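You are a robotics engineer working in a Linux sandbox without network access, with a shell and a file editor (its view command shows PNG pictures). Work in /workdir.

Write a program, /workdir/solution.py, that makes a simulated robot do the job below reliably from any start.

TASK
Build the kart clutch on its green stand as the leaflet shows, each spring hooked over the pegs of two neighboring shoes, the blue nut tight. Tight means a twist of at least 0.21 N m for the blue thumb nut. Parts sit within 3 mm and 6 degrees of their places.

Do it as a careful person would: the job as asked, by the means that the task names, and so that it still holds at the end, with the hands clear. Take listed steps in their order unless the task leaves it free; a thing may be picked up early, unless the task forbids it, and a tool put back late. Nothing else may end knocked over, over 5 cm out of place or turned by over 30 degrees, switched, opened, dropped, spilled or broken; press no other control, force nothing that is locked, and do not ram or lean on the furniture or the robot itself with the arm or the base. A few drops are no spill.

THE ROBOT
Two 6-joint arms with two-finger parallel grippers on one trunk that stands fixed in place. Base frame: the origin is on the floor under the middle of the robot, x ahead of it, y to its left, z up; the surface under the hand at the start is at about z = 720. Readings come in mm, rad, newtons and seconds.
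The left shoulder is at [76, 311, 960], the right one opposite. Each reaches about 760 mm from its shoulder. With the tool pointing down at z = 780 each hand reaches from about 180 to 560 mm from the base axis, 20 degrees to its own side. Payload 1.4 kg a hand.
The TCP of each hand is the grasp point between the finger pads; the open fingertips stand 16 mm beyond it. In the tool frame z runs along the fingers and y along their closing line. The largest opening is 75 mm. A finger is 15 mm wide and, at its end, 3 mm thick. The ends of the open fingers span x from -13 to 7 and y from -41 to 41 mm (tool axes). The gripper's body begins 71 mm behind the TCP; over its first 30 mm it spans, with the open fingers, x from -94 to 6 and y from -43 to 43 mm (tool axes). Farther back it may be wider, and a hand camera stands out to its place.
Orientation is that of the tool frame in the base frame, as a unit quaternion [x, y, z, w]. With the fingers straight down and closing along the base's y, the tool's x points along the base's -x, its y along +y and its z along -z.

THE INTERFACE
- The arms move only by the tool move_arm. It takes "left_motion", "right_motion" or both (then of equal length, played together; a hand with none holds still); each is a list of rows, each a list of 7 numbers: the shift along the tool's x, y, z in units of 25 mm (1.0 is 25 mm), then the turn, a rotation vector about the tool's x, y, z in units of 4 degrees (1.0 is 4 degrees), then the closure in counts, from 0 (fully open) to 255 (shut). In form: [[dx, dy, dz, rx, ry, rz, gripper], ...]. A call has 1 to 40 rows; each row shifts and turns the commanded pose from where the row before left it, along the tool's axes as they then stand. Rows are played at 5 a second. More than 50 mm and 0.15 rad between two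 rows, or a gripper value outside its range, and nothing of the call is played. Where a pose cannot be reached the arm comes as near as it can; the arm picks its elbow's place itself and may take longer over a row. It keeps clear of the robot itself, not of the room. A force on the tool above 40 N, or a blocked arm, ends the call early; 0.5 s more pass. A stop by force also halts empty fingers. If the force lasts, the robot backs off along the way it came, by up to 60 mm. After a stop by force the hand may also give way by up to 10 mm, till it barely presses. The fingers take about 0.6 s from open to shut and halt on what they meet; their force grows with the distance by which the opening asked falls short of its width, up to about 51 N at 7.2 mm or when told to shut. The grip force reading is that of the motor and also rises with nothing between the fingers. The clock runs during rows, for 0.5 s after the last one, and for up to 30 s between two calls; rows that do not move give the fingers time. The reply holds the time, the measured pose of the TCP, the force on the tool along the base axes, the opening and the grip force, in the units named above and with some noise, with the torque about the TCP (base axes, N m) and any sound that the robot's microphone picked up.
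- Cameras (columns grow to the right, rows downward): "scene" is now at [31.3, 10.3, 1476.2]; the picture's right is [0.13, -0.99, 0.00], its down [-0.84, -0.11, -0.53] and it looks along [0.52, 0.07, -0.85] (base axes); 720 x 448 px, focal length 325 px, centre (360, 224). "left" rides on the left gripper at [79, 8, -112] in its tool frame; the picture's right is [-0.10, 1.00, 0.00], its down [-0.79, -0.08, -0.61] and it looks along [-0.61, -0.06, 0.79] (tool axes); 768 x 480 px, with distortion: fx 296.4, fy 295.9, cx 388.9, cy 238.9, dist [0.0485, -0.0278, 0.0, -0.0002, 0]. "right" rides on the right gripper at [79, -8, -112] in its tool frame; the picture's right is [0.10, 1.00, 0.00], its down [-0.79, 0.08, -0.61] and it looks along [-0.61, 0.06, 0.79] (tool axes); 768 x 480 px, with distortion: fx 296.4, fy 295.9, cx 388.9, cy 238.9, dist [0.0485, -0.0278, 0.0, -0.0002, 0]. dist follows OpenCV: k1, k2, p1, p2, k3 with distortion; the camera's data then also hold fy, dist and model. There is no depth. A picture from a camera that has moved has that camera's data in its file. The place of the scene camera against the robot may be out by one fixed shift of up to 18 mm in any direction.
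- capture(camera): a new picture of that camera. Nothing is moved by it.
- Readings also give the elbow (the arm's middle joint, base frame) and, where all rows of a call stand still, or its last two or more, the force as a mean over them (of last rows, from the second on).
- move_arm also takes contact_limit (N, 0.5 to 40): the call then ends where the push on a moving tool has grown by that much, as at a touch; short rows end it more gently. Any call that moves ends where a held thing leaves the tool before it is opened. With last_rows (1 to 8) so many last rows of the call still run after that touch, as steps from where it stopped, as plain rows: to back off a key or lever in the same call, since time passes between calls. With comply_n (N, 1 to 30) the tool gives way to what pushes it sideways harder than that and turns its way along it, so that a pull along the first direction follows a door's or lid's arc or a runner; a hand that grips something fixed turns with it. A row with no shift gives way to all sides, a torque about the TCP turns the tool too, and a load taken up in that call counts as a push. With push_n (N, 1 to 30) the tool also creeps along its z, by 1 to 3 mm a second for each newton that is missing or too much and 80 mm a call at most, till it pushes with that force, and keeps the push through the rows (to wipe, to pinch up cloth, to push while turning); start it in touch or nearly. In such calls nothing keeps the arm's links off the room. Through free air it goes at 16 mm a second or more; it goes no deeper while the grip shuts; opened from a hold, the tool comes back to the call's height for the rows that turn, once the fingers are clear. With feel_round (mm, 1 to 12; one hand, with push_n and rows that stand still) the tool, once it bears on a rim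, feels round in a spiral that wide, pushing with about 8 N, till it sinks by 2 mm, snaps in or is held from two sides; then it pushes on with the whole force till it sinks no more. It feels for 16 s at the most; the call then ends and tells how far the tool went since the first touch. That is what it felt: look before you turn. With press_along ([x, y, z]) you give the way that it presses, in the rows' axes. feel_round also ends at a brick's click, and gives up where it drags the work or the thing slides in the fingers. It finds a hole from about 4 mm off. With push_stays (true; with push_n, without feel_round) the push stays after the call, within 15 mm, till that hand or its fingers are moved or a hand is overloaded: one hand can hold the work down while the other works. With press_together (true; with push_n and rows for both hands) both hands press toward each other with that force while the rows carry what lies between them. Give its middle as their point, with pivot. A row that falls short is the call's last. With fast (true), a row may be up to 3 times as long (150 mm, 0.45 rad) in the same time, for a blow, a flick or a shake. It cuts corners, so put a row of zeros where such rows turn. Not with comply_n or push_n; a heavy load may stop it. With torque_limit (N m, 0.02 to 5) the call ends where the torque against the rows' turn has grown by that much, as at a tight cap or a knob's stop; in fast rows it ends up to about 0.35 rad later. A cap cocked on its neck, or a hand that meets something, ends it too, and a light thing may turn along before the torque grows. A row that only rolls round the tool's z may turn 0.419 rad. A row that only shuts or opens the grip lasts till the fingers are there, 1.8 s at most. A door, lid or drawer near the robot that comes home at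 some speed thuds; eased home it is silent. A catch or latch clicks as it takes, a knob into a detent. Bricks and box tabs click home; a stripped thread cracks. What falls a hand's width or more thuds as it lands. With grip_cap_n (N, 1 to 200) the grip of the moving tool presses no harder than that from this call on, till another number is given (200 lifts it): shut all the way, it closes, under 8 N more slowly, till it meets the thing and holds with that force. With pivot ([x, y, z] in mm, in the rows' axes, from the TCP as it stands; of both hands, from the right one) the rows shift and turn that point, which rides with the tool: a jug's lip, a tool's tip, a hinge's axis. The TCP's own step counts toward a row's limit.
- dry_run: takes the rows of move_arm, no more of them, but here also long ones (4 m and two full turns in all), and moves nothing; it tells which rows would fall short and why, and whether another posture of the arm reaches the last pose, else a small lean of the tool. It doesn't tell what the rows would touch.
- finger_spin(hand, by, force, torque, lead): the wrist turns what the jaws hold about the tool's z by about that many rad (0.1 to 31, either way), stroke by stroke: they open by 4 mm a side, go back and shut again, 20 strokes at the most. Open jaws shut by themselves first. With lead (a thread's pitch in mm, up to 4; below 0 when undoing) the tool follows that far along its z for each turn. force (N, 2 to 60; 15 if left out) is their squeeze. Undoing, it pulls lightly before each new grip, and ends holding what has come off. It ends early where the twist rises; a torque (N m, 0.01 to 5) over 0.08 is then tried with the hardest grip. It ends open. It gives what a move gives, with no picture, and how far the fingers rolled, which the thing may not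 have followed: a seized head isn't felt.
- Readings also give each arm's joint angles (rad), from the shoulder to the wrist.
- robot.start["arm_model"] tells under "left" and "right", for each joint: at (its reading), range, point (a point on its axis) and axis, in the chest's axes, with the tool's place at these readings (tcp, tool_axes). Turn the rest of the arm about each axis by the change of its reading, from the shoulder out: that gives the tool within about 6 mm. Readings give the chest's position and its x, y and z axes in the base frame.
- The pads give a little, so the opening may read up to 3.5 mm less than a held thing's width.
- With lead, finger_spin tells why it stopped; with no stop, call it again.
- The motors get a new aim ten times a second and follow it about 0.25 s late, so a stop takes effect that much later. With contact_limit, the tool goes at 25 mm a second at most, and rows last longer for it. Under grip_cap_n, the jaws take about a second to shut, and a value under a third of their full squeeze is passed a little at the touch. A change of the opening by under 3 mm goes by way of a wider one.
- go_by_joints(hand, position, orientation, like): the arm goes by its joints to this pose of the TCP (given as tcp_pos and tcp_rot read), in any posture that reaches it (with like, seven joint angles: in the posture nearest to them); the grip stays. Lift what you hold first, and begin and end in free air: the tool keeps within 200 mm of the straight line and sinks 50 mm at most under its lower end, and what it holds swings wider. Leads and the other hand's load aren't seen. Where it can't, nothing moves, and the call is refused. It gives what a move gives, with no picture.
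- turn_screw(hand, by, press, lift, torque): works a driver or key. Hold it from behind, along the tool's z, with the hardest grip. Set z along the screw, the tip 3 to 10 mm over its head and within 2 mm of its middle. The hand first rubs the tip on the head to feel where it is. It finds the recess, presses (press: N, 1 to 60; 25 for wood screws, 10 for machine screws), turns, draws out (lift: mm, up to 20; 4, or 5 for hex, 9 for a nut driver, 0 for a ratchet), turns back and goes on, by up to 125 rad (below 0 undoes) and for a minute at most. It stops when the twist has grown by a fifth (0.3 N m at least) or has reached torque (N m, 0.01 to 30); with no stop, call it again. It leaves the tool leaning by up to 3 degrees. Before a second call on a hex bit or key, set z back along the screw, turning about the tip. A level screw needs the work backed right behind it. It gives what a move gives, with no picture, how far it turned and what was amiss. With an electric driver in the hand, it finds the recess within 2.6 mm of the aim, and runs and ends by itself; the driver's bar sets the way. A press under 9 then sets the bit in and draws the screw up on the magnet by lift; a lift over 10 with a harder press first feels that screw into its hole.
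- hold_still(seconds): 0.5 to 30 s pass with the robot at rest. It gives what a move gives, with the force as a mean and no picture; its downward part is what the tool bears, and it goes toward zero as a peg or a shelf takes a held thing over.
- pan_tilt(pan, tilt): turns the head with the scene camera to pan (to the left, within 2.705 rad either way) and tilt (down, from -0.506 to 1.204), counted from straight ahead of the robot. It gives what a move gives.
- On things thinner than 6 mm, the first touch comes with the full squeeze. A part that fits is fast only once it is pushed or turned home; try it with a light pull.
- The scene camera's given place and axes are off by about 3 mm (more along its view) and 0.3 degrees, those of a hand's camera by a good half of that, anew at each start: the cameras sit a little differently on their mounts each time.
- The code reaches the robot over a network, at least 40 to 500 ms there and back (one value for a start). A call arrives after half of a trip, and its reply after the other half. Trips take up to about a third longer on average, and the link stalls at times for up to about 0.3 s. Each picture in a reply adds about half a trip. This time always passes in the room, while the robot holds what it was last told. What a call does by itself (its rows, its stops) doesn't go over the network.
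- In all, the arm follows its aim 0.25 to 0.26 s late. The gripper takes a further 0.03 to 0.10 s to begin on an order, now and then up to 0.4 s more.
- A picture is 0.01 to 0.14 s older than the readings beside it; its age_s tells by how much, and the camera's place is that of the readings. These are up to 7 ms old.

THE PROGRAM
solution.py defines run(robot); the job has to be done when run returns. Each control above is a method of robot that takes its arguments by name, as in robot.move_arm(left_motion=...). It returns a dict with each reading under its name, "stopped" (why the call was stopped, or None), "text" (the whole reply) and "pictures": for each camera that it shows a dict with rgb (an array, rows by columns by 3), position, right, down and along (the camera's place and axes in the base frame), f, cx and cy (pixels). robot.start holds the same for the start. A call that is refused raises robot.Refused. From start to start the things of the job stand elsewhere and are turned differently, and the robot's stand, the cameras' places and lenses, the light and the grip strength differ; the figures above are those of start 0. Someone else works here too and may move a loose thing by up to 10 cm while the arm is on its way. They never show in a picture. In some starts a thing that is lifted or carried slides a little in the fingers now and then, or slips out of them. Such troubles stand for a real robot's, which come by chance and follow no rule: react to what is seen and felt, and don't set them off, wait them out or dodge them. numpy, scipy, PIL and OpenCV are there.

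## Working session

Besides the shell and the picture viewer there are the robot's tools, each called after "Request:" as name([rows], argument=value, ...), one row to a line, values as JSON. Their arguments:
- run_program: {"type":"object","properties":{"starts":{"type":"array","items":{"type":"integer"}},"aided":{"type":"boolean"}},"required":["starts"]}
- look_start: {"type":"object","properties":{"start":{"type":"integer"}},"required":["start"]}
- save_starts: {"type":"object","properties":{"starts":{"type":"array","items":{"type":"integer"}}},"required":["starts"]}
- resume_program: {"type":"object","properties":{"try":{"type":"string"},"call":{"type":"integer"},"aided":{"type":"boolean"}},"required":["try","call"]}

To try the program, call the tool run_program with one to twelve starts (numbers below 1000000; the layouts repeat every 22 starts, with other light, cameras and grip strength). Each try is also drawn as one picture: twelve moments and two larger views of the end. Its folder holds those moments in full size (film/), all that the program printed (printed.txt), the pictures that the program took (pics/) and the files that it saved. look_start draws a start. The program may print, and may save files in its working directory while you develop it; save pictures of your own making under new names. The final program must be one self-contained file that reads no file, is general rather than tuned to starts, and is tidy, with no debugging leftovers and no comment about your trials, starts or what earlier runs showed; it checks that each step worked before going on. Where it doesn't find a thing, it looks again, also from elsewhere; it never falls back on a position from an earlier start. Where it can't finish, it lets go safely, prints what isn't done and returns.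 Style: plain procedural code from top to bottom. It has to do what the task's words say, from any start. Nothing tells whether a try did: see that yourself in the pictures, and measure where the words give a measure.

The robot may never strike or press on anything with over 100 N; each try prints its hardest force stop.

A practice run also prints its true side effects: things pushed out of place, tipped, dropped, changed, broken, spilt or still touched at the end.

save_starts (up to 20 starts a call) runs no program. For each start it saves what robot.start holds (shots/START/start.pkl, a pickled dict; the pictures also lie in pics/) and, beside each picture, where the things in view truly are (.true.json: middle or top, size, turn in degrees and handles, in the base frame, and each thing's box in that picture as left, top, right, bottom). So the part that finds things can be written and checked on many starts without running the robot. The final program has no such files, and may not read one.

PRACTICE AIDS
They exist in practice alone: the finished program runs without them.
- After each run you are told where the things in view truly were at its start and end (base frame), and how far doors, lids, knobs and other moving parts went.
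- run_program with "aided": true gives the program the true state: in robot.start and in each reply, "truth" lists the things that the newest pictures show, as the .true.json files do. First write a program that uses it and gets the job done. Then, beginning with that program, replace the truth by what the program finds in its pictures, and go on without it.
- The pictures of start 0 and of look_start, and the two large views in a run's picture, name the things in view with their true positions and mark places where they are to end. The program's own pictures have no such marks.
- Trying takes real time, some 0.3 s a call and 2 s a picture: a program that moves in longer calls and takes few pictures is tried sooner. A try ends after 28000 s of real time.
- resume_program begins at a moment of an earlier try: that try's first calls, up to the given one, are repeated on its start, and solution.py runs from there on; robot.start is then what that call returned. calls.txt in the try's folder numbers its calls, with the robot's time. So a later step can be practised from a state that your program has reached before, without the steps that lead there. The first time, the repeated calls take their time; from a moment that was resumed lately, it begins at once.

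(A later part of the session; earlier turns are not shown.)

```bash
cd /workdir && cat src/mot.py && cat src/x4.py && cat dev.py meas.py t9.py mk.sh crop.py
```

```text
FRICTION = np.array([5.0, 18, 17, 13, 11, 13]) * 1e-3
SURVEY = [(300, 480, 930, -5, 0, 0), (480, 470, 930, 30, -20, 0), (450, 350, 900, 15, 70, 0), (520, 280, 930, 35, 0, 10), (320, 290, 920, -5, -60, 0),
          (400, 150, 900, 5, -90, -10), (500, 80, 930, 30, 10, 0), (300, 60, 920, -5, 30, 10), (380, 100, 880, 20, 80, 0)]
PARK = (220, 560, 960, 0, 0, 0)


def counts(opening):
    return float(np.clip(255 * (1 - opening / 75), 0, 255))


def read_joints(reply, hand):
    """The motor angles, sharpened by the finer readings of the tool and the elbow."""
    q = joints(reply, hand)
    T, P, A = chain(hand, q)
    seen = read_pose(reply, hand)
    elbow = np.cross(A, P[2] - P).T * [1, 1, 0, 0, 0, 0]
    J = np.vstack([np.eye(6) / 7e-4, np.cross(A, T[:3, 3] - P).T / 0.1, A.T / 1e-3, elbow / 0.1])
    r = np.r_[np.zeros(6), (seen[:3, 3] - T[:3, 3]) / 0.1, rotvec(seen[:3, :3] @ T[:3, :3].T) / 1e-3, (reply[hand + "_elbow"] - P[2]) / 0.1]
    return q + np.linalg.lstsq(J, r, rcond=None)[0]


def follow(arm, q):
    """Keeps track of the side of its backlash on which each joint rests."""
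    arm.slack = np.clip(arm.slack + (q - arm.q) / 2e-3, -1, 1)
    arm.q = q


def note(reply):
    for hand, arm in W.arm.items():
        follow(arm, read_joints(reply, hand))
        arm.opening = reply[hand + "_opening"]
    W.reply = reply
    return reply


def tool(hand):
    return true_tool(hand, W.arm[hand].q, W.arm[hand].slack)


def row(A, B, grip):
    D = inv(A) @ B
    return (D[:3, 3] / 25).tolist() + (np.degrees(rotvec(D[:3, :3])) / 4).tolist() + [grip]


def retake(hand):
    """After a stop the commanded pose is unknown: command the present one afresh."""
    arm = W.arm[hand]
    q = np.clip(arm.q, LIMITS[:, 0] + 0.01, LIMITS[:, 1] - 0.01)
    arm.aim = fk(hand, q)
    note(W.robot.go_by_joints(hand=hand, position=arm.aim[:3, 3].tolist(), orientation=Rotation.from_matrix(arm.aim[:3, :3]).as_quat().tolist(), like=np.insert(q, 2, 0).tolist()))


def play(hand, aims, grips=None, **options):
    """Commands a list of joint angles, one a row. Tells whether all of them were played."""
    arm = W.arm[hand]
    rows, last = [], ik(hand, arm.aim)
    for q, grip in zip(aims, grips or [arm.grip] * len(aims)):
        q = np.clip(q, LIMITS[:, 0] + 0.005, LIMITS[:, 1] - 0.005)
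        whole = np.array(row(arm.aim, fk(hand, q), 0))
        n = max(1, math.ceil(np.linalg.norm(whole[:3]) * 25 / 46), math.ceil(np.radians(np.linalg.norm(whole[3:6]) * 4) / 0.138))
        for k in range(1, n + 1):
            T = fk(hand, last + (q - last) * k / n)
            rows.append(row(arm.aim, T, grip))
            arm.aim = T
        last, arm.grip = q, grip
    for first in range(0, len(rows), 40):
        reply = note(W.robot.move_arm(**{hand + "_motion": rows[first:first + 40]}, **options))
        if reply["stopped"] or "out of reach" in reply["text"]:
            say("stop", hand, reply["stopped"], [v for k, v in reply.items() if "reach" in k])
            retake(hand)
            return False
    return True


def lead(hand, path):
    """Aims for a path of motor angles: each joint is led by its friction, in the way that it moves."""
    arm = W.arm[hand]
    aims, at = [], arm.q.copy()
    for q in path:
        moves = abs(q - at) > 1.2e-3
        arm.way = np.where(moves, np.sign(q - at), arm.way)
        at = np.where(moves, q, at)
        aims.append(q + np.where(arm.way > 0, arm.lag[0], -arm.lag[1]))
    return aims


def learn(hand, start, goal):
    arm = W.arm[hand]
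    miss = goal - arm.q
    moved = (abs(goal - start) > 0.012) & (abs(miss) < 0.03)
    arm.lag[0] += 0.3 * miss * (moved & (arm.way > 0))
    arm.lag[1] -= 0.3 * miss * (moved & (arm.way < 0))


def drive(hand, path, grips=None, free=True):
    arm = W.arm[hand]
    start = arm.q
    done = play(hand, lead(hand, path), grips)
    if done and free:
        learn(hand, path[-3] if len(path) > 2 else start, path[-1])
    return done


def joint_path(hand, a, b, step=44.0):
    T = [fk(hand, a + (b - a) * k / 4) for k in range(5)]
    length = max(np.linalg.norm(q[:3, 3] - p[:3, 3]) for p, q in zip(T, T[1:])) * 4
    turn = max(np.linalg.norm(rotvec(p[:3, :3].T @ q[:3, :3])) for p, q in zip(T, T[1:])) * 4
    n = max(1, math.ceil(length / step), math.ceil(turn / 0.128))
    return [a + (b - a) * k / n for k in range(1, n + 1)]


def posture(hand, x, y, z, tilt, roll, lean):
    s = SIDE[hand]
    R = tool_axes(math.atan2(s * (y - 300), x - 60), math.radians(tilt)) @ rot([math.radians(lean) * s, 0, 0]) @ rot([0, 0, math.radians(roll) * s])
    return ik(hand, pose(R, [x, y * s, z]))


def swing(hand, q):
    return drive(hand, joint_path(hand, W.arm[hand].q, q) + [q])


def shoot(camera):
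    pic = W.robot.capture(camera=camera)["pictures"][camera]
    K, dist = lens(pic)
    shot = SimpleNamespace(hand=camera, rgb=pic["rgb"], K=K, dist=dist, C=camera_pose(pic), given=camera_pose(pic))
    if camera in SIDE:
        arm = W.arm[camera]
        if camera in W.mount:
            follow(arm, ik(camera, shot.given @ inv(W.mount[camera])))
        shot.q, shot.slack, shot.scatter, shot.opening = arm.q, arm.slack, np.zeros(6), arm.opening
        if camera in W.mount:
            shot.C = model_camera(shot)[0]
    return shot


def wake(robot):
    W.robot, W.mount, W.reply = robot, {}, robot.start
    W.model = {hand: MODEL_MEAN.copy() for hand in SIDE}
    W.arm = {hand: SimpleNamespace(q=read_joints(robot.start, hand), slack=np.zeros(6), way=np.ones(6), lag=np.array([FRICTION, FRICTION]), grip=0.0, opening=75.0) for hand in SIDE}
    for hand, arm in W.arm.items():
        arm.aim = fk(hand, arm.q)


def survey():
    """Takes pictures of the bench from many postures and calibrates both arms with them."""
    shots = []
    for hand in SIDE:
        swing(hand, posture(hand, *PARK))
    for hand in SIDE:
        own = []
        for view in SURVEY:
            swing(hand, posture(hand, *view))
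            own.append(shoot(hand))
        swing(hand, posture(hand, *PARK))
        mounts = [inv(fk(hand, s.q)) @ s.given for s in own]
        W.mount[hand] = pose(Rotation.from_matrix([m[:3, :3] for m in mounts]).mean().as_matrix(), np.mean([m[:3, 3] for m in mounts], 0))
        for s in own:
            s.q = ik(hand, s.given @ inv(W.mount[hand]))
            s.C = model_camera(s)[0]
        shots += own
    say(calibrate(shots))
    return shots
import pickle
np.set_printoptions(precision=2, suppress=True, linewidth=170)
def say(*a): print('%.0f'%W.reply['t'],*a)
def aim_camera(hand,target,dist,tilt,roll=0.,px=(0,-0.4)):
    target=np.array(target,float)
    az=math.atan2(target[1]-300*SIDE[hand],target[0]-60)
    R=tool_axes(az,math.radians(tilt),math.radians(roll))
    return pose(R,target-R@apply(camera_mount(hand),unit([px[0],px[1],1])*dist))
def run(robot):
    wake(robot); S=survey(); out=[]
    def goto(h,T):
        q=motor_angles(h,T)
        if margin(q)<0.03 or q[1]<-0.45: print('unreach',q);return False
        A=tool(h)
        if np.linalg.norm(A[:2,3]-T[:2,3])>60:
            a=A.copy();a[2,3]=max(a[2,3],870);b=T.copy();b[2,3]=max(b[2,3],870)
            qa,qb=motor_angles(h,a),motor_angles(h,b)
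            if qa is None: qa=W.arm[h].q
            if margin(qb)<0: qb=q
            path=joint_path(h,W.arm[h].q,qa)+joint_path(h,qa,qb)+joint_path(h,qb,q,25)
        else: path=joint_path(h,W.arm[h].q,q,25)
        drive(h,path+[q]); say(h,'err',tool(h)[:3,3]-T[:3,3],T[:3,3]); return True
    def views(h,name,c,dist,vs,zmin=765):
        for tilt,roll in vs:
            d=dist
            while aim_camera(h,c,d,tilt,roll)[2,3]<zmin: d+=3
            if goto(h,aim_camera(h,c,d,tilt,roll)): out.append((name,shoot(h)))
    h='left'
    views(h,'spacer',[353,403,724],140,[(0,0),(20,60),(0,-80)],752)
    views(h,'bush',[453,478,745],140,[(0,0),(20,60),(0,-80)],785)
    views(h,'guard',[389,266,725],160,[(0,0),(25,60),(0,-80)],760)
    views(h,'plate',[322,27,729],160,[(-10,0),(25,0),(0,-80),(10,90)],765)
    views(h,'stand',[464,105,780],160,[(0,0),(30,0),(10,-90),(10,90)],850)
    views(h,'drum',[609,55,760],180,[(30,0),(20,0)],850)
    views(h,'nut',[625,210,730],160,[(30,0),(20,0)],800)
    for y,z in ((280,930),(130,930),(280,850),(130,850),(0,930)):
        if goto(h,pose(tool_axes(-0.3 if y<200 else 0,1.2),[690,y,z+90])): out.append(('leaf',shoot(h)))
    swing(h,posture(h,*PARK))
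    h='right'
    views(h,'shoe',[311,-139,736],140,[(-15,0),(20,0),(0,-80),(10,90)],765)
    views(h,'spring',[408,-232,735],135,[(-10,0),(20,0),(0,-80),(0,90)],762)
    views(h,'washer',[483,-279,733],140,[(5,0),(20,60)],765)
    # gripper seen by the other hand
    goto('right',pose(tool_axes(0.6,0,0),[330,-90,900]))
    for op in (75,20):
        play('right',[ik('right',W.arm['right'].aim)]*3,[counts(op)]*3)
        for R,p in ((tool_axes(-1.3,0.9,0),[300,85,980]),(tool_axes(-1.0,0.5,0),[230,70,1010])):
            if goto('left',pose(R,p)): s=shoot('left');s.other=tool('right');s.other_opening=W.arm['right'].opening;out.append(('grip',s))
        out.append(('own',shoot('right')))
    swing('left',posture('left',*PARK))
    # press on the bench
    T=pose(tool_axes(0,0.2),[300,-330,745]);goto('right',T);press=[]
    q0=motor_angles('right',T)
    for d in (5,8,11,14,20,30,45,30,10,0):
        q=motor_angles('right',pose(None,[0,0,-d])@T);drive('right',[q]*3,free=False)
        press.append((W.reply,ik('right',W.arm['right'].aim),W.arm['right'].q));say(d,tool('right')[:3,3],W.reply.get('right_mean force'))
    pickle.dump((S,out,W.model,W.mount,W.model_cov,press),open('log4.pkl','wb'))
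import pickle,glob,time,sys
def load(*names):
    g=sys._getframe(1).f_globals
    for n in names: exec(compile(open(f'/workdir/src/{n}.py').read(),f'src/{n}.py','exec'),g)
    g['np'].set_printoptions(precision=2,suppress=True,linewidth=190)
from dev import *
load('kin','cal')
S,out,W.model,W.mount,W.model_cov,press=pickle.load(open('runs/007_start2/log4.pkl','rb'))
def rect(s,T,x0,x1,y0,y1,sc,grid=10,gain=1):
    xs,ys=np.meshgrid(np.arange(x0,x1,1/sc),np.arange(y0,y1,1/sc))
    im=cv2.remap(s.rgb,project(s,apply(T,np.stack([xs,ys,0*xs],-1))).astype(np.float32),None,cv2.INTER_CUBIC)
    im=(255*(im/255.)**(1/gain)).astype(np.uint8)
    for x in range(int(np.ceil(x0/grid)*grid),int(x1),grid):
        for y in range(int(np.ceil(y0/grid)*grid),int(y1),grid):
            cv2.drawMarker(im,(int((x-x0)*sc),int((y-y0)*sc)),(0,255,255) if x and y else (255,0,0),cv2.MARKER_CROSS,5)
    return im
if __name__=='__main__':
    t=[]
    for i,y in ((36,10),(36,-5),(37,10)):
        s=out[i][1];side=np.sign((inv(s.other)@s.C)[1,3])
        T=s.other@pose(np.array([[1,0,0],[0,0,1],[0,-1,0.]]).T,[0,y*side,0])
        t.append(rect(s,T,-110,110,-150,30,2.4,10,1.8))
    cv2.imwrite('v/a.png',np.hstack(t)[...,::-1])
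from dev import *
load('kin','cal')
def shots_from(log):
    W.model={h:MODEL_MEAN.copy() for h in SIDE};W.mount={}
    for h in SIDE:
        Ms=[inv(read_pose(l[2],h))@camera_pose(l[3]) for l in log if l[1]==h]
        W.mount[h]=pose(Rotation.from_matrix([m[:3,:3] for m in Ms]).mean().as_matrix(),np.mean([m[:3,3] for m in Ms],0))
    S=[];prev=None
    for l in log:
        h=l[1];q=ik(h,camera_pose(l[3])@inv(W.mount[h]));K,d=lens(l[3])
        s=SimpleNamespace(hand=h,q=q,slack=np.clip((q-prev)/.01,-1,1) if prev is not None else np.zeros(6),scatter=np.zeros(6),K=K,dist=d,rgb=l[3]['rgb']);prev=q
        s.C=model_camera(s)[0];S.append(s)
    return S
if __name__=='__main__':
  for f in sorted(glob.glob('runs/006*/log3.pkl')):
    log,fr,scene=pickle.load(open(f,'rb'));S=shots_from(log);t=time.time()
    print(f,calibrate(S),round(time.time()-t,1),'scatter',np.std([s.scatter for s in S],0)*1e3)
    for h in SIDE:
        m=W.model[h];print('  ',m[:6]*1e3,m[6:9],m[9:11]*1e3,m[11:14],m[14:17]*1e3)
    s=SimpleNamespace(hand='left',q=ik('left',pose(tool_axes(-.45,.2),[460,100,800])),slack=np.zeros(6),scatter=np.zeros(6))
    C,D,J=model_camera(s);print('   sd',np.sqrt(np.diag(D@W.model_cov['left']@D.T))*[1,1,1,1e3,1e3,1e3])
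#!/bin/bash
cd /workdir; : > solution.py; for f in "$@"; do cat src/$f.py >> solution.py; printf '\n\n' >> solution.py; done; python3 -m py_compile solution.py
import sys,glob
from PIL import Image
# crop.py out scale cols  file:x0,y0,x1,y1 ...
out,sc,cols=sys.argv[1],float(sys.argv[2]),int(sys.argv[3])
ims=[]
for a in sys.argv[4:]:
    f,*b=a.split(':'); im=Image.open(f).convert('RGB')
    if b: im=im.crop(tuple(map(int,b[0].split(','))))
    ims.append(im.resize((int(im.width*sc),int(im.height*sc)),Image.BICUBIC if sc>=1 else Image.LANCZOS))
w=max(i.width for i in ims);h=max(i.height for i in ims)
W=Image.new('RGB',(w*cols,h*((len(ims)+cols-1)//cols)))
for k,i in enumerate(ims): W.paste(i,((k%cols)*w,(k//cols)*h))
W.save(out)
```

View /workdir/start0/pics/000_scene.png

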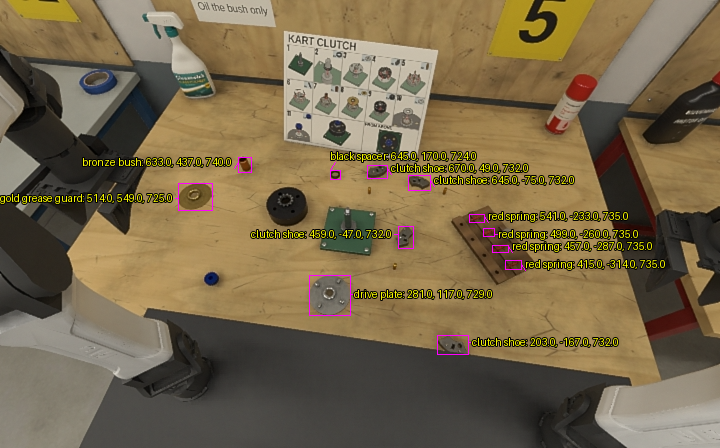

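```bash
cd /workdir && ls g runs runs/007_start2 && head -c 5000 v/list.txt && cat shots/2/pics/*scene.true.json | head -c 2500
```

```text
g:
0_spacer.png
10_plate.png
11_plate.png
12_plate.png
13_stand.png
14_stand.png
15_stand.png
16_drum.png
17_nut.png
18_leaf.png
19_leaf.png
1_spacer.png
20_leaf.png
21_leaf.png
22_leaf.png
23_shoe.png
24_shoe.png
25_shoe.png
26_shoe.png
27_spring.png
28_spring.png
29_spring.png
2_spacer.png
30_spring.png
31_washer.png
32_washer.png
33_grip.png
34_grip.png
35_own.png
36_grip.png
37_grip.png
38_own.png
3_bush.png
4_bush.png
5_bush.png
6_guard.png
7_guard.png
8_guard.png
9_plate.png

runs:
002_start1
003_start0
004_start0
005_start0
005_start3
006_start1
006_start11
006_start14
006_start17
006_start2
006_start5
007_start2

runs/007_start2:
calls.txt
film
film.png
log4.pkl
pics
printed.txt
solution.py
0
    black spacer [645.0, 170.0, 724.0] [30.0, 30.0, 8.0] 79.0 0 [720.0, 728.0] 
    brass weight [371.0, -28.0, 732.0] [9.0, 9.0, 25.0] 152.0 0 [720.0, 745.0] 
    brass weight [593.0, 62.0, 732.0] [9.0, 9.0, 25.0] 81.0 0 [720.0, 745.0] 
    brass weight [621.0, -149.0, 732.0] [9.0, 9.0, 25.0] -118.0 0 [720.0, 745.0] 
    brass weight [724.0, -192.0, 732.0] [9.0, 9.0, 25.0] 175.0 0 [720.0, 745.0] 
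    bronze bush [633.0, 437.0, 740.0] [25.0, 25.0, 40.0] -106.0 0 [720.0, 760.0] 
    clutch shoe [203.0, -167.0, 732.0] [32.0, 64.0, 24.0] 162.0 0 [720.0, 744.0] 
    clutch shoe [459.0, -47.0, 732.0] [32.0, 64.0, 24.0] 73.0 0 [720.0, 744.0] 
    clutch shoe [645.0, -75.0, 732.0] [32.0, 64.0, 24.0] -12.0 0 [720.0, 744.0] 
    clutch shoe [670.0, 49.0, 732.0] [32.0, 64.0, 24.0] -151.0 0 [720.0, 744.0] 
    drive plate [281.0, 117.0, 729.0] [96.0, 96.0, 18.0] 153.0 0 [720.0, 738.0] 
    gold grease guard [514.0, 549.0, 725.0] [92.0, 92.0, 10.0] 106.0 0 [720.0, 730.0] 
    red spring [415.0, -314.0, 735.0] [45.0, 8.0, 8.0] -57.0 0 [731.0, 739.0] 
    red spring [457.0, -287.0, 735.0] [45.0, 8.0, 8.0] -57.0 0 [731.0, 739.0] 
    red spring [499.0, -260.0, 735.0] [45.0, 8.0, 8.0] -57.0 0 [731.0, 739.0] 
    red spring [541.0, -233.0, 735.0] [45.0, 8.0, 8.0] -57.0 0 [731.0, 739.0] 
1
    black spacer [481.0, 612.0, 724.0] [30.0, 30.0, 8.0] 101.0 0 [720.0, 728.0] 
    brass weight [361.0, 86.0, 732.0] [9.0, 9.0, 25.0] 114.0 0 [720.0, 745.0] 
    brass weight [390.0, -186.0, 725.0] [9.0, 9.0, 25.0] 82.0 90 [719.0, 730.0] 
    brass weight [601.0, -232.0, 736.0] [9.0, 9.0, 25.0] -168.0 0 [724.0, 749.0] 
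    brass weight [695.0, -248.0, 732.0] [9.0, 9.0, 25.0] -94.0 0 [720.0, 745.0] 
    bronze bush [282.0, 535.0, 740.0] [25.0, 25.0, 40.0] -161.0 0 [720.0, 760.0] 
    clutch shoe [320.0, -154.0, 732.0] [32.0, 64.0, 24.0] 0.0 0 [720.0, 744.0] 
    clutch shoe [414.0, 1.0, 732.0] [32.0, 64.0, 24.0] -7.0 0 [720.0, 744.0] 
    clutch shoe [518.0, -308.0, 732.0] [32.0, 64.0, 24.0] 53.0 0 [720.0, 744.0] 
    clutch shoe [521.0, -1.0, 732.0] [32.0, 64.0, 24.0] -84.0 0 [720.0, 744.0] 
    drive plate [563.0, 324.0, 729.0] [96.0, 96.0, 18.0] 25.0 0 [720.0, 738.0] 
    gold grease guard [498.0, 461.0, 725.0] [92.0, 92.0, 10.0] 81.0 0 [720.0, 730.0] 
    red spring [435.0, -167.0, 735.0] [45.0, 8.0, 8.0] -97.0 0 [731.0, 739.0] 
    red spring [484.0, -173.0, 735.0] [45.0, 8.0, 8.0] -97.0 0 [731.0, 739.0] 
    red spring [534.0, -179.0, 735.0] [45.0, 8.0, 8.0] -97.0 0 [731.0, 739.0] 
    red spring [583.0, -185.0, 735.0] [45.0, 8.0, 8.0] -97.0 0 [731.0, 739.0] 
2
    black spacer [353.0, 403.0, 724.0] [30.0, 30.0, 8.0] 67.0 0 [720.0, 728.0] 
    brass weight [563.0, -283.0, 736.0] [9.0, 9.0, 25.0] -44.0 0 [724.0, 749.0] 
    brass weight [634.0, -371.0, 732.0] [9.0, 9.0, 25.0] -180.0 0 [720.0, 745.0] 
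    bronze bush [453.0, 478.0, 740.0] [25.0, 25.0, 40.0] -125.0 0 [720.0, 760.0] 
    clutch drum [609.0, 55.0, 745.0] [106.0, 106.0, 50.0] 28.0 0 [720.0, 770.0] 
    clutch shoe [311.0, -139.0, 732.0] [32.0, 64.0, 24.0] 170.0 0 [720.0, 744.0] 
    clutch shoe [435.0, -6.0, 732.0] [32.0, 64.0, 24.0] 160.0 0 [720.0, 744.0] 
    clutch shoe [441.0, -101.0, 732.0] [32.0, 64.0, 24.0] -15.0 0 [720.0, 744.0] 
    clutch shoe [550.0, -88.0, 732.0] [32.0, 64.0, 24.0] -153.0 0 [720.0, 744.0] 
    drive plate [322.0, 27.0, 729.0] [96.0, 96.0, 18.0] 35.0 0 [720.0, 738.0] 
    gold grease guard [389.0, 266.0, 725.0] [92.0, 92.0, 10.0] 138.0 0 [720.0, 730.0] 
    red spring [408.0, -232.0, 735.0] [45.0, 8.0, 8.0] -89.0 0 [731.0, 739.0] 
    red spring [458.0, -232.0, 735.0] [45.0, 8.0, 8.0] -89.0 0 [731.0, 739.0] 
    red spring [508.0, -231.0, 735.0] [45.0, 8.0, 8.0] -89.0 0 [731.0, 739.0] 
    red spring [558.0, -231.0, 735.0] [45.0, 8.0, 8.0] -89.0 0 [731.0, 739.0] 
    thrust washer [483.0, -279.0, 733.0] [30.0, 30.0, 3.0] -89.0 0 [732.0, 735.0] 
3
    black spacer [611.0, 70.0, 724.0] [30.0, 30.0, 8.0] -165.0 0 [720.0, 728.0] 
    brass weight [446.0, -131.0, 732.0] [9.0, 9.0, 25.0] -17.0 0 [720.0, 745.0] 
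    brass weight [501.0, -404.0, 732.0] [9.0, 9.0, 25.0] 50.0 0 [720.0, 745.0] 
    brass weight [567.0, -98.0, 732.0] [9.0, 9.0, 25.0] 19.0 0 [720.0, 745.0] 
    brass weight [591.0, -392.0, 732.0] [9.0, 9.0, 25.0] -136.0 0 [720.0, 745.0] 
    bronze bush [376.0, 351.0, 740.0] [25.0, 25.0, 40.0] 49.0 0 [720.0, 760.0] 
    clutch shoe [353.0, -155.0, 732.0] [32.0, 64.0, 24.0] -51.0 0 [720.0, 744.0] 
    clutch shoe [510.0, 191.0, 732.0] [32.0, 64.0, 24.0] -9.0 0 [720.0, 744.0] 
    clutch shoe [617.0, -153.0, 732.0] [32.0, 64.0, 24.0] 160.0 0 [720.0, 744.0] 
    clutch shoe [645.0, -327.0, 732.0] [32.0, 64.0, 24.0] -7.0 0 [720.0, 744.0] 
    drive plate [314.0, 142.0, 729.0] [96.0, 96.0, 18.0] 77.0 0 [720.0, 738.0] 
    gold grease guard [469.0, 475.0, 725.0] [92.0, 92.0, 10.0] -69.0 0 [720.0, 730.0] 
    red spring [362.0, -287.0, 735.0] [45.0, 8.0, 8.0] -91.0 0 [731.0, 739.0] 
    red spring [412.0, -288.0, 735.0] [45.0, 8.0, 8.0] -91.0 0 {"time_s": 0.0, "things": [{"name": "black spacer", "centre": [353.0, 403.0, 724.0], "size": [30.0, 30.0, 8.0], "yaw": 67.0, "tilt": 0, "foot_top_z": [720.0, 728.0], "box": [241, 250, 253, 261]}, {"name": "drive plate", "centre": [322.0, 27.0, 729.0], "size": [96.0, 96.0, 18.0], "yaw": 35.0, "tilt": 0, "foot_top_z": [720.0, 738.0], "box": [356, 271, 391, 305]}, {"name": "clutch shoe", "centre": [550.0, -88.0, 732.0], "size": [32.0, 64.0, 24.0], "yaw": -153.0, "tilt": 0, "foot_top_z": [720.0, 744.0], "box": [412, 218, 431, 230]}, {"name": "brass weight", "centre": [563.0, -283.0, 736.0], "size": [9.0, 9.0, 25.0], "yaw": -44.0, "tilt": 0, "foot_top_z": [724.0, 749.0]}, {"name": "red spring", "centre": [408.0, -232.0, 735.0], "size": [45.0, 8.0, 8.0], "yaw": -89.0, "tilt": 0, "foot_top_z": [731.0, 739.0], "box": [462, 270, 479, 275]}, {"name":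 "clutch shoe", "centre": [441.0, -101.0, 732.0], "size": [32.0, 64.0, 24.0], "yaw": -15.0, "tilt": 0, "foot_top_z": [720.0, 744.0], "box": [413, 249, 435, 263]}, {"name": "red spring", "centre": [458.0, -232.0, 735.0], "size": [45.0, 8.0, 8.0], "yaw": -89.0, "tilt": 0, "foot_top_z": [731.0, 739.0], "box": [462, 254, 478, 259]}, {"name": "clutch shoe", "centre": [435.0, -6.0, 732.0], "size": [32.0, 64.0, 24.0], "yaw": 160.0, "tilt": 0, "foot_top_z": [720.0, 744.0], "box": [380, 245, 400, 260]}, {"name": "brass weight", "centre": [634.0, -371.0, 732.0], "size": [9.0, 9.0, 25.0], "yaw": -180.0, "tilt": 0, "foot_top_z": [720.0, 745.0]}, {"name": "red spring", "centre": [508.0, -231.0, 735.0], "size": [45.0, 8.0, 8.0], "yaw": -89.0, "tilt": 0, "foot_top_z": [731.0, 739.0]}, {"name": "clutch shoe", "centre": [311.0, -139.0, 732.0], "size": [32.0, 64.0, 24.0], "yaw": 170.0, "tilt": 0, "foot_top_z": [720.0, 744.0], "box": [422, 293, 448, 309]}, {"name": "red spring", "centre": [558.0, -231.0, 735.0], "size": [45.0, 8.0, 8.0], "yaw": -89.0, "tilt": 0, "foot_top_z": [731.0, 739.0], "box": [461, 226, 476, 230]}, {"name": "bronze bush", "centre": [453.0, 478.0, 740.0], "size": [25.0, 25.0, 40.0], "yaw": -125.0, "tilt": 0, "foot_top_z": [720.0, 760.0], "box": [228, 214, 241, 227]}, {"name": "gold grease guard", "centre": [389.0, 266.0, 725.0], "size": [92.0, 92.0, 10.0], "yaw": 138.0, "tilt": 0, "foot_top_z": [720.0, 730.0], "box": [280, 240, 312, 266]}, {"name": "clutch drum", "centre": [609.0, 55.0, 745.0], "size": [106.0, 106.0, 50.0], "yaw": 28.0, "tilt": 0, "foot_top_z": [720.0, 770.0], "box": [364, 185, 395, 217]}, {"name": "t
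```

```bash
cd /workdir && python3 crop.py v/a.png 1 2 g/18_leaf.png g/19_leaf.png g/20_leaf.png g/21_leaf.png && python3 crop.py v/b.png 2 3 g/13_stand.png:230,0,550,230 g/14_stand.png:230,0,550,230 g/15_stand.png:230,0,550,230 g/9_plate.png:230,0,550,230 g/10_plate.png:230,0,550,230 g/12_plate.png:230,0,550,230
```

```text
(no output)
```

View /workdir/v/a.png

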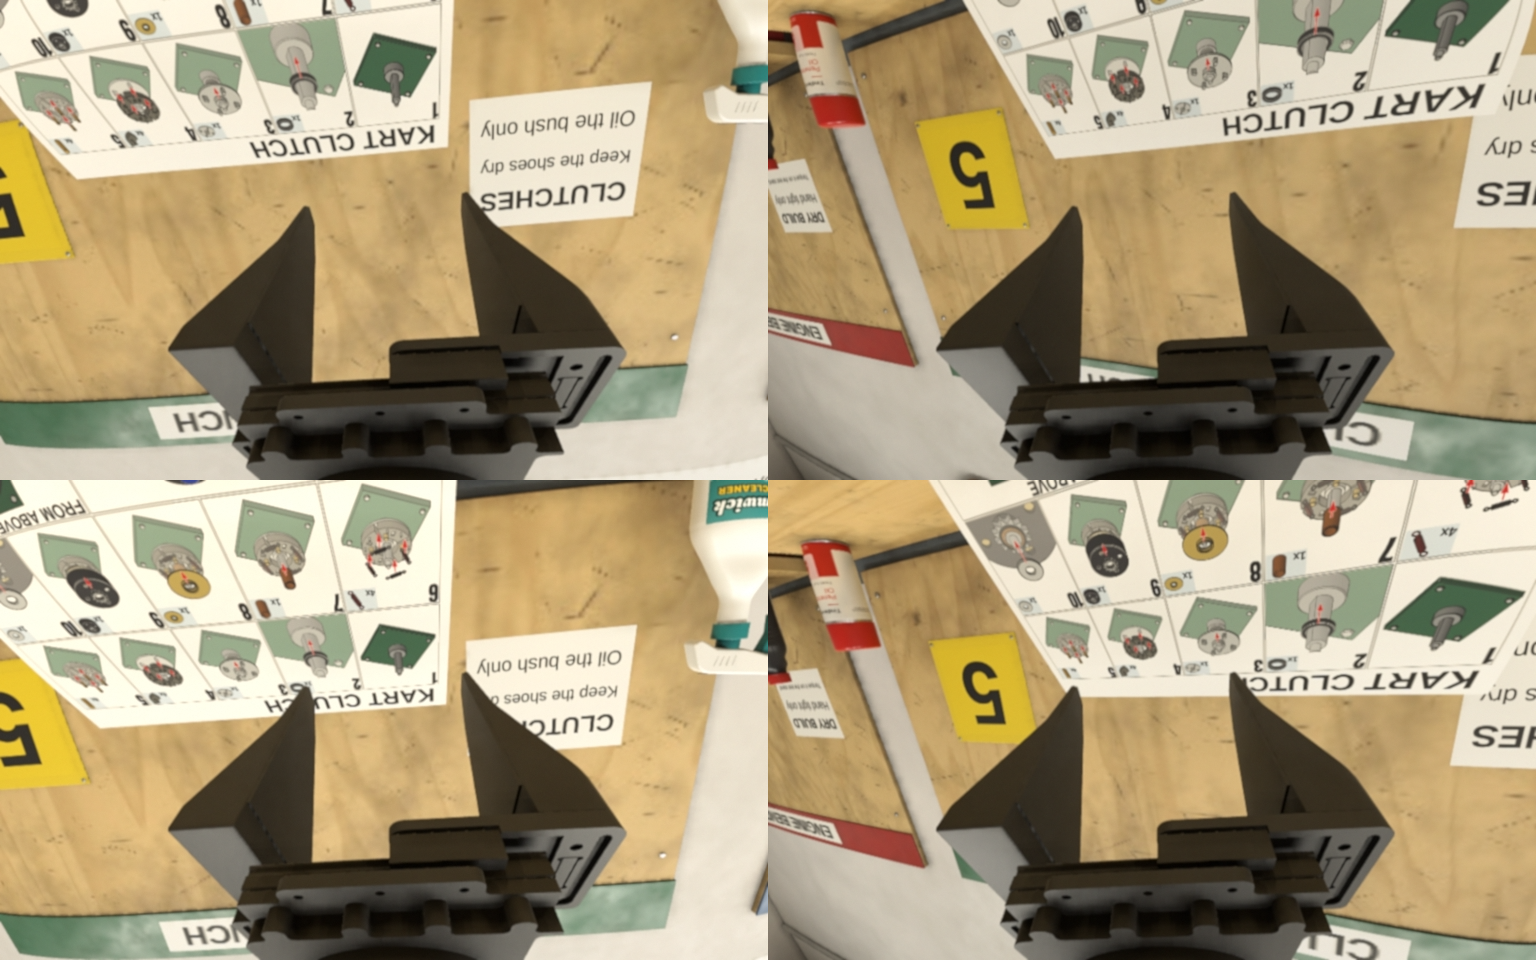

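View /workdir/v/b.png

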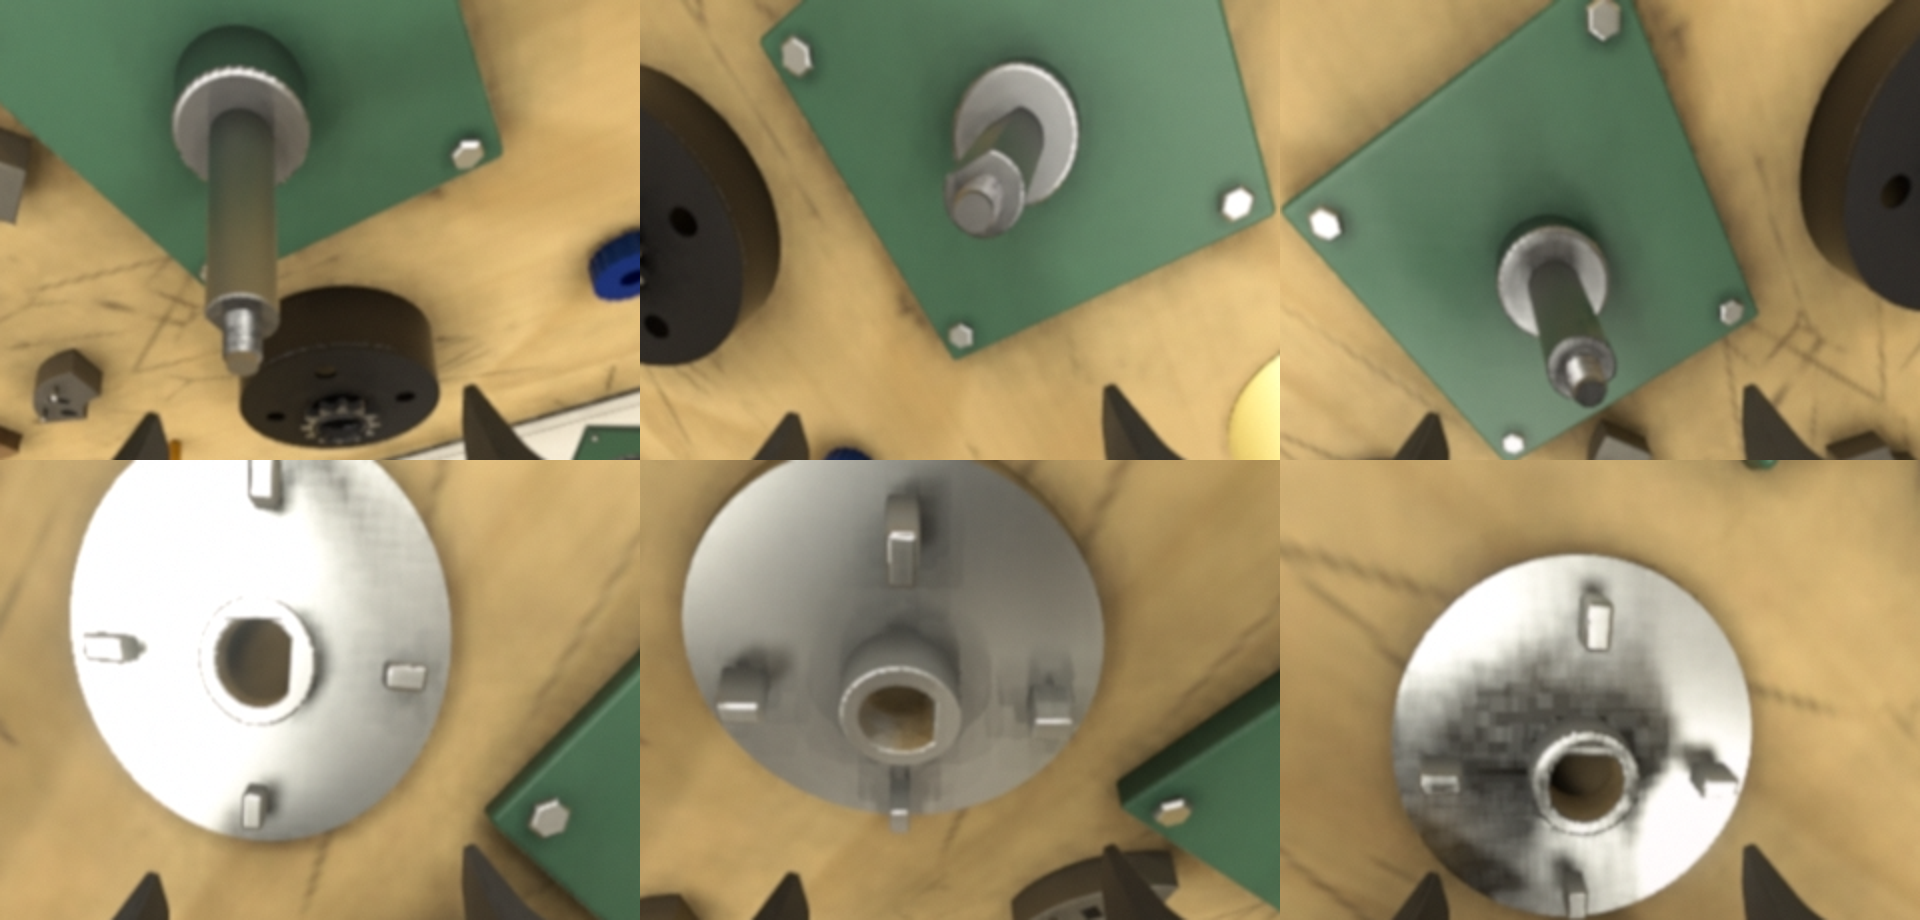

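```bash
cd /workdir && python3 crop.py v/a.png 2 3 g/23_shoe.png:230,0,550,230 g/24_shoe.png:230,0,550,230 g/25_shoe.png:230,0,550,230 g/27_spring.png:230,0,550,230 g/28_spring.png:230,0,550,230 g/29_spring.png:230,0,550,230 g/30_spring.png:230,0,550,230 g/31_washer.png:230,0,550,230 g/32_washer.png:230,0,550,230 && python3 crop.py v/b.png 2 3 g/0_spacer.png:230,0,550,230 g/1_spacer.png:230,0,550,230 g/3_bush.png:230,0,550,230 g/4_bush.png:230,0,550,230 g/6_guard.png:230,0,550,230 g/7_guard.png:230,0,550,230 g/16_drum.png:230,0,550,230 g/17_nut.png:230,0,550,230 g/26_shoe.png:230,0,550,230
```

```text
(no output)
```

View /workdir/v/a.png

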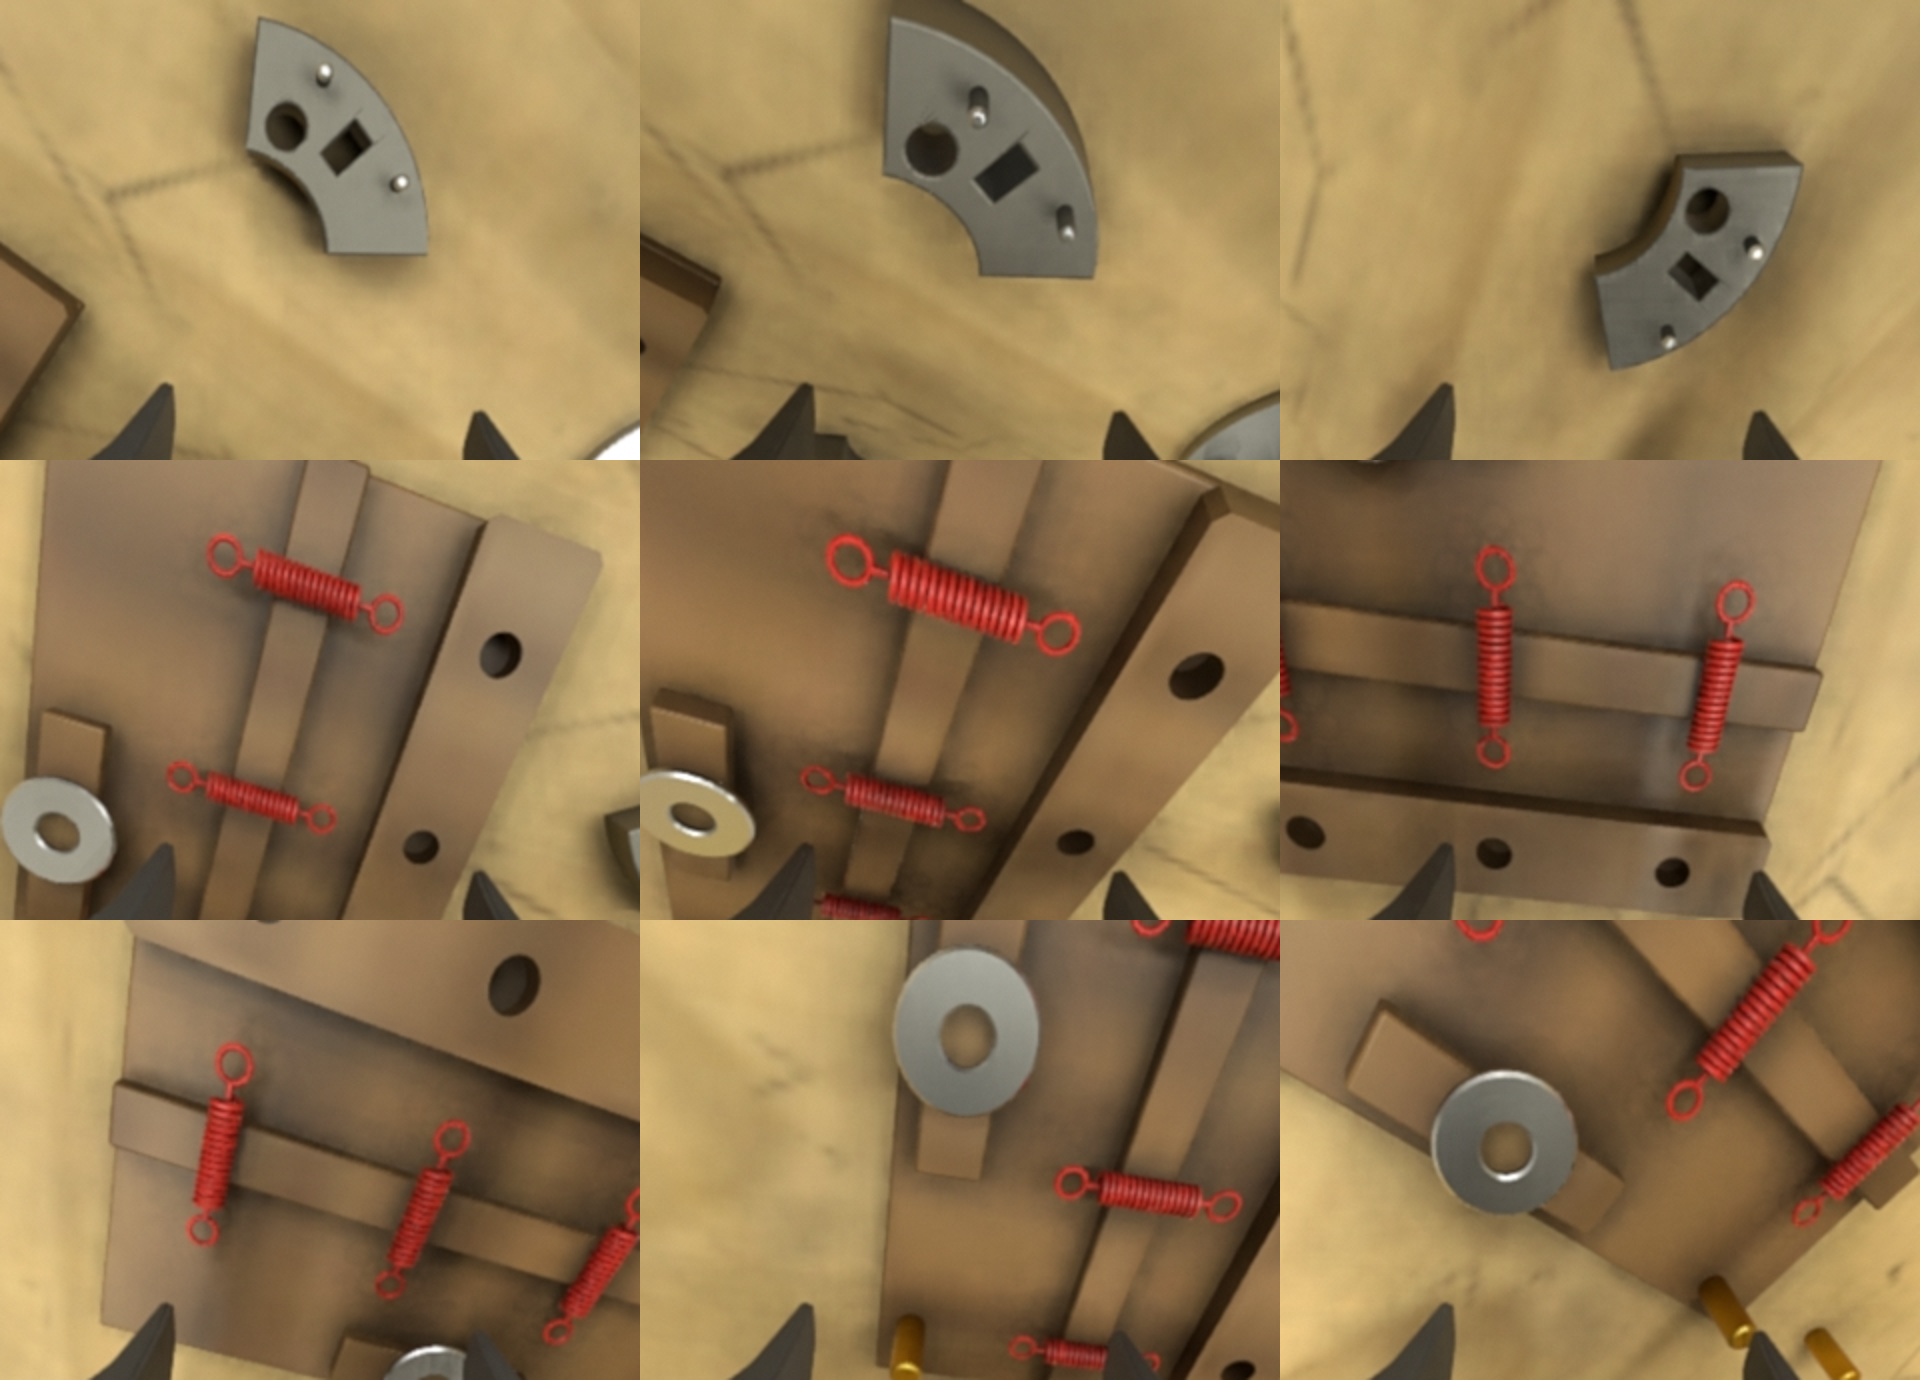

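View /workdir/v/b.png

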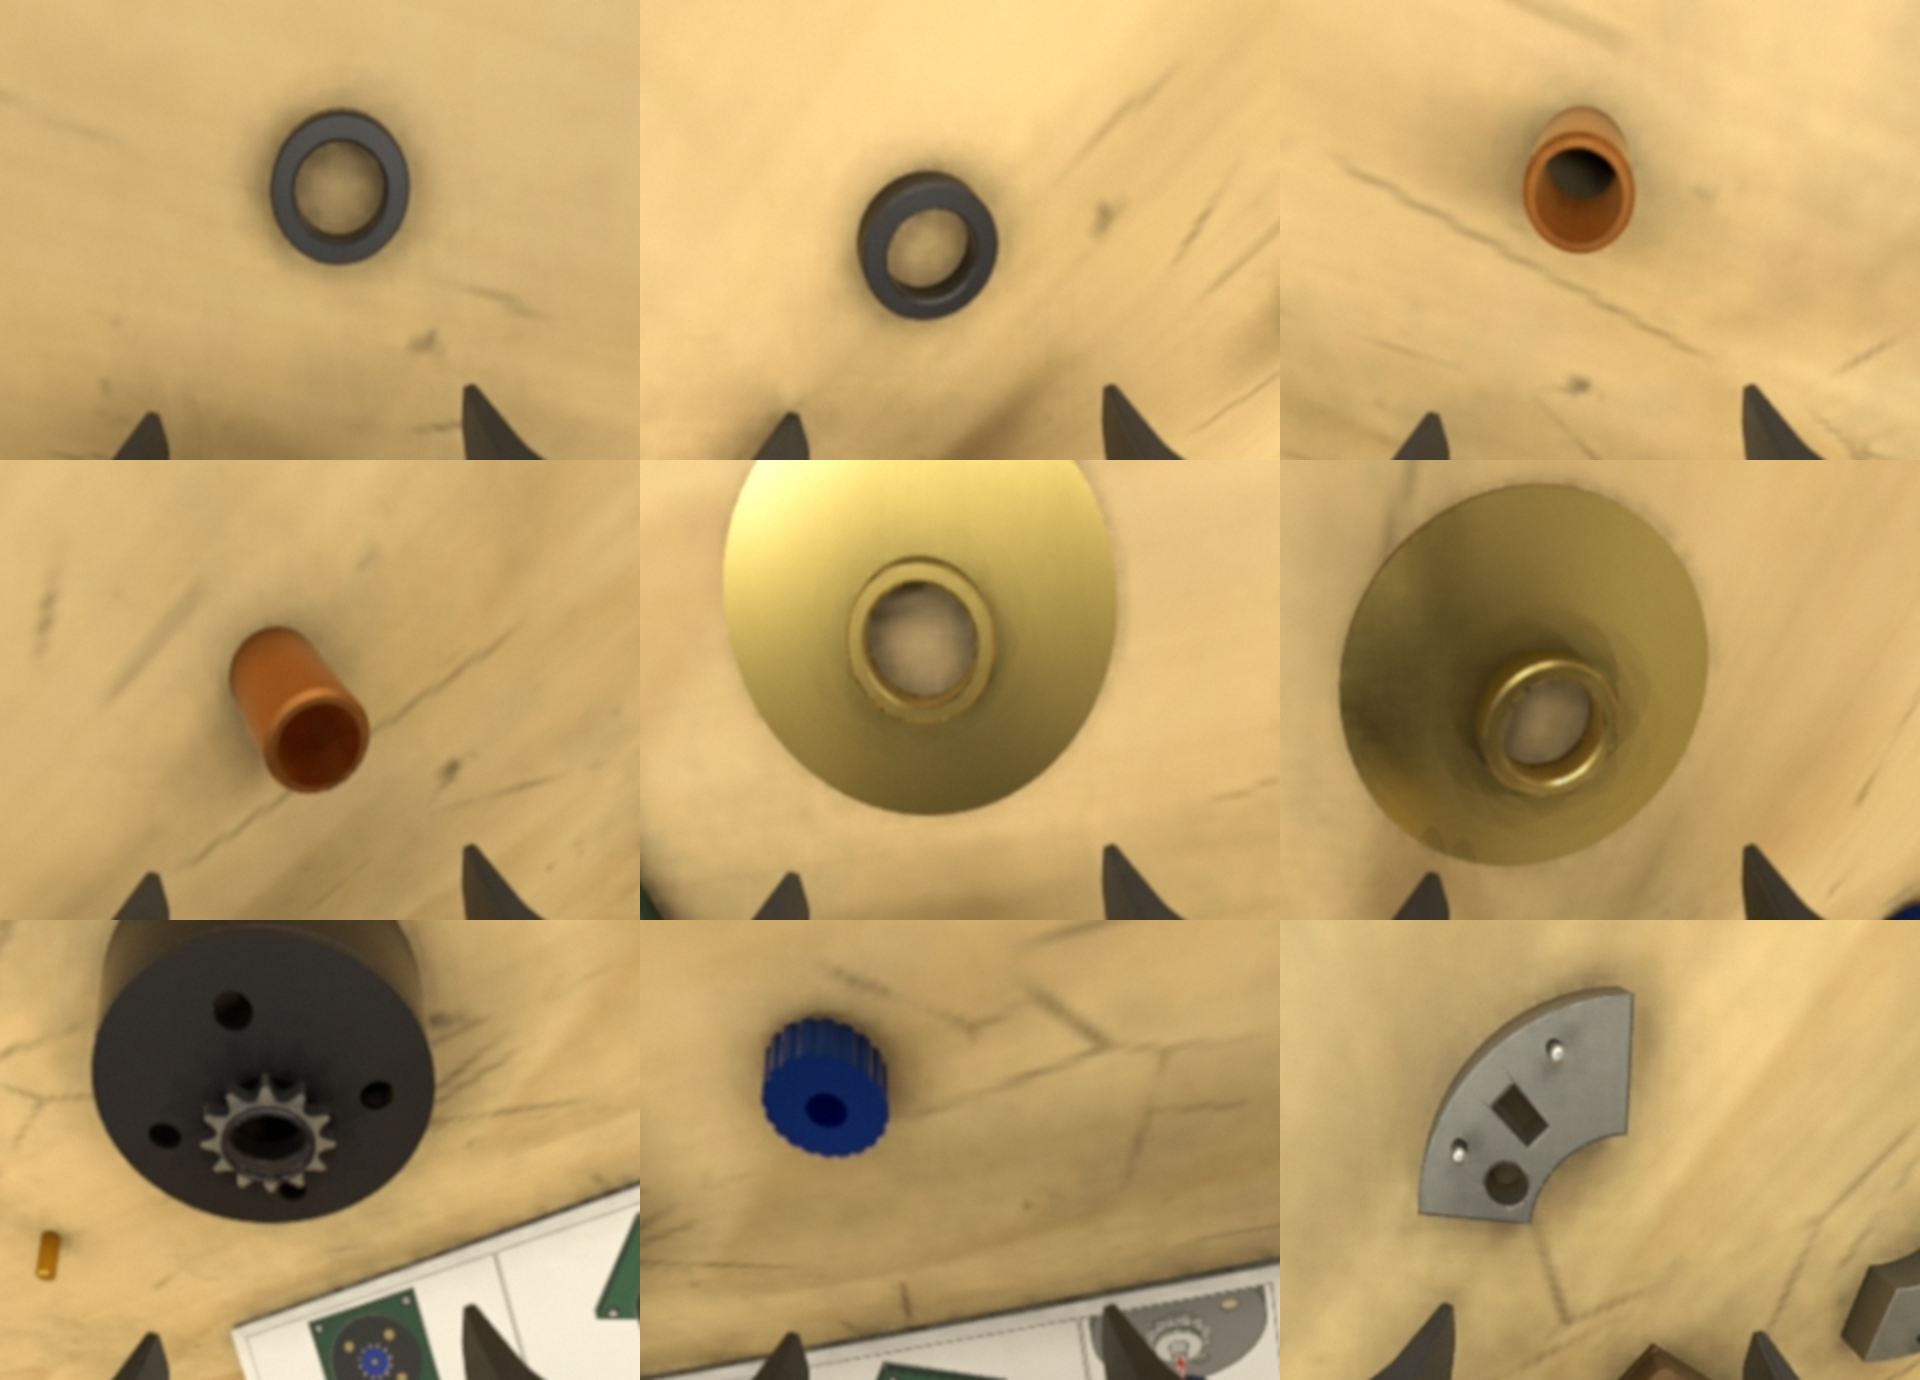

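```bash
cd /workdir && python3 - <<'E'
import cv2,numpy as np
ims=[]
for n in ('35_own','38_own','33_grip','36_grip'):
    im=cv2.imread(f'g/{n}.png'); im=(255*(im/255.)**(1/2.0)).astype(np.uint8)
    ims.append(cv2.resize(im[150:480,130:660] if 'own' in n else im[0:330,130:660],None,fx=1.8,fy=1.8,interpolation=cv2.INTER_CUBIC))
cv2.imwrite('v/a.png',np.vstack([np.hstack(ims[:2]),np.hstack(ims[2:])]))
E
```

```text
(no output)
```

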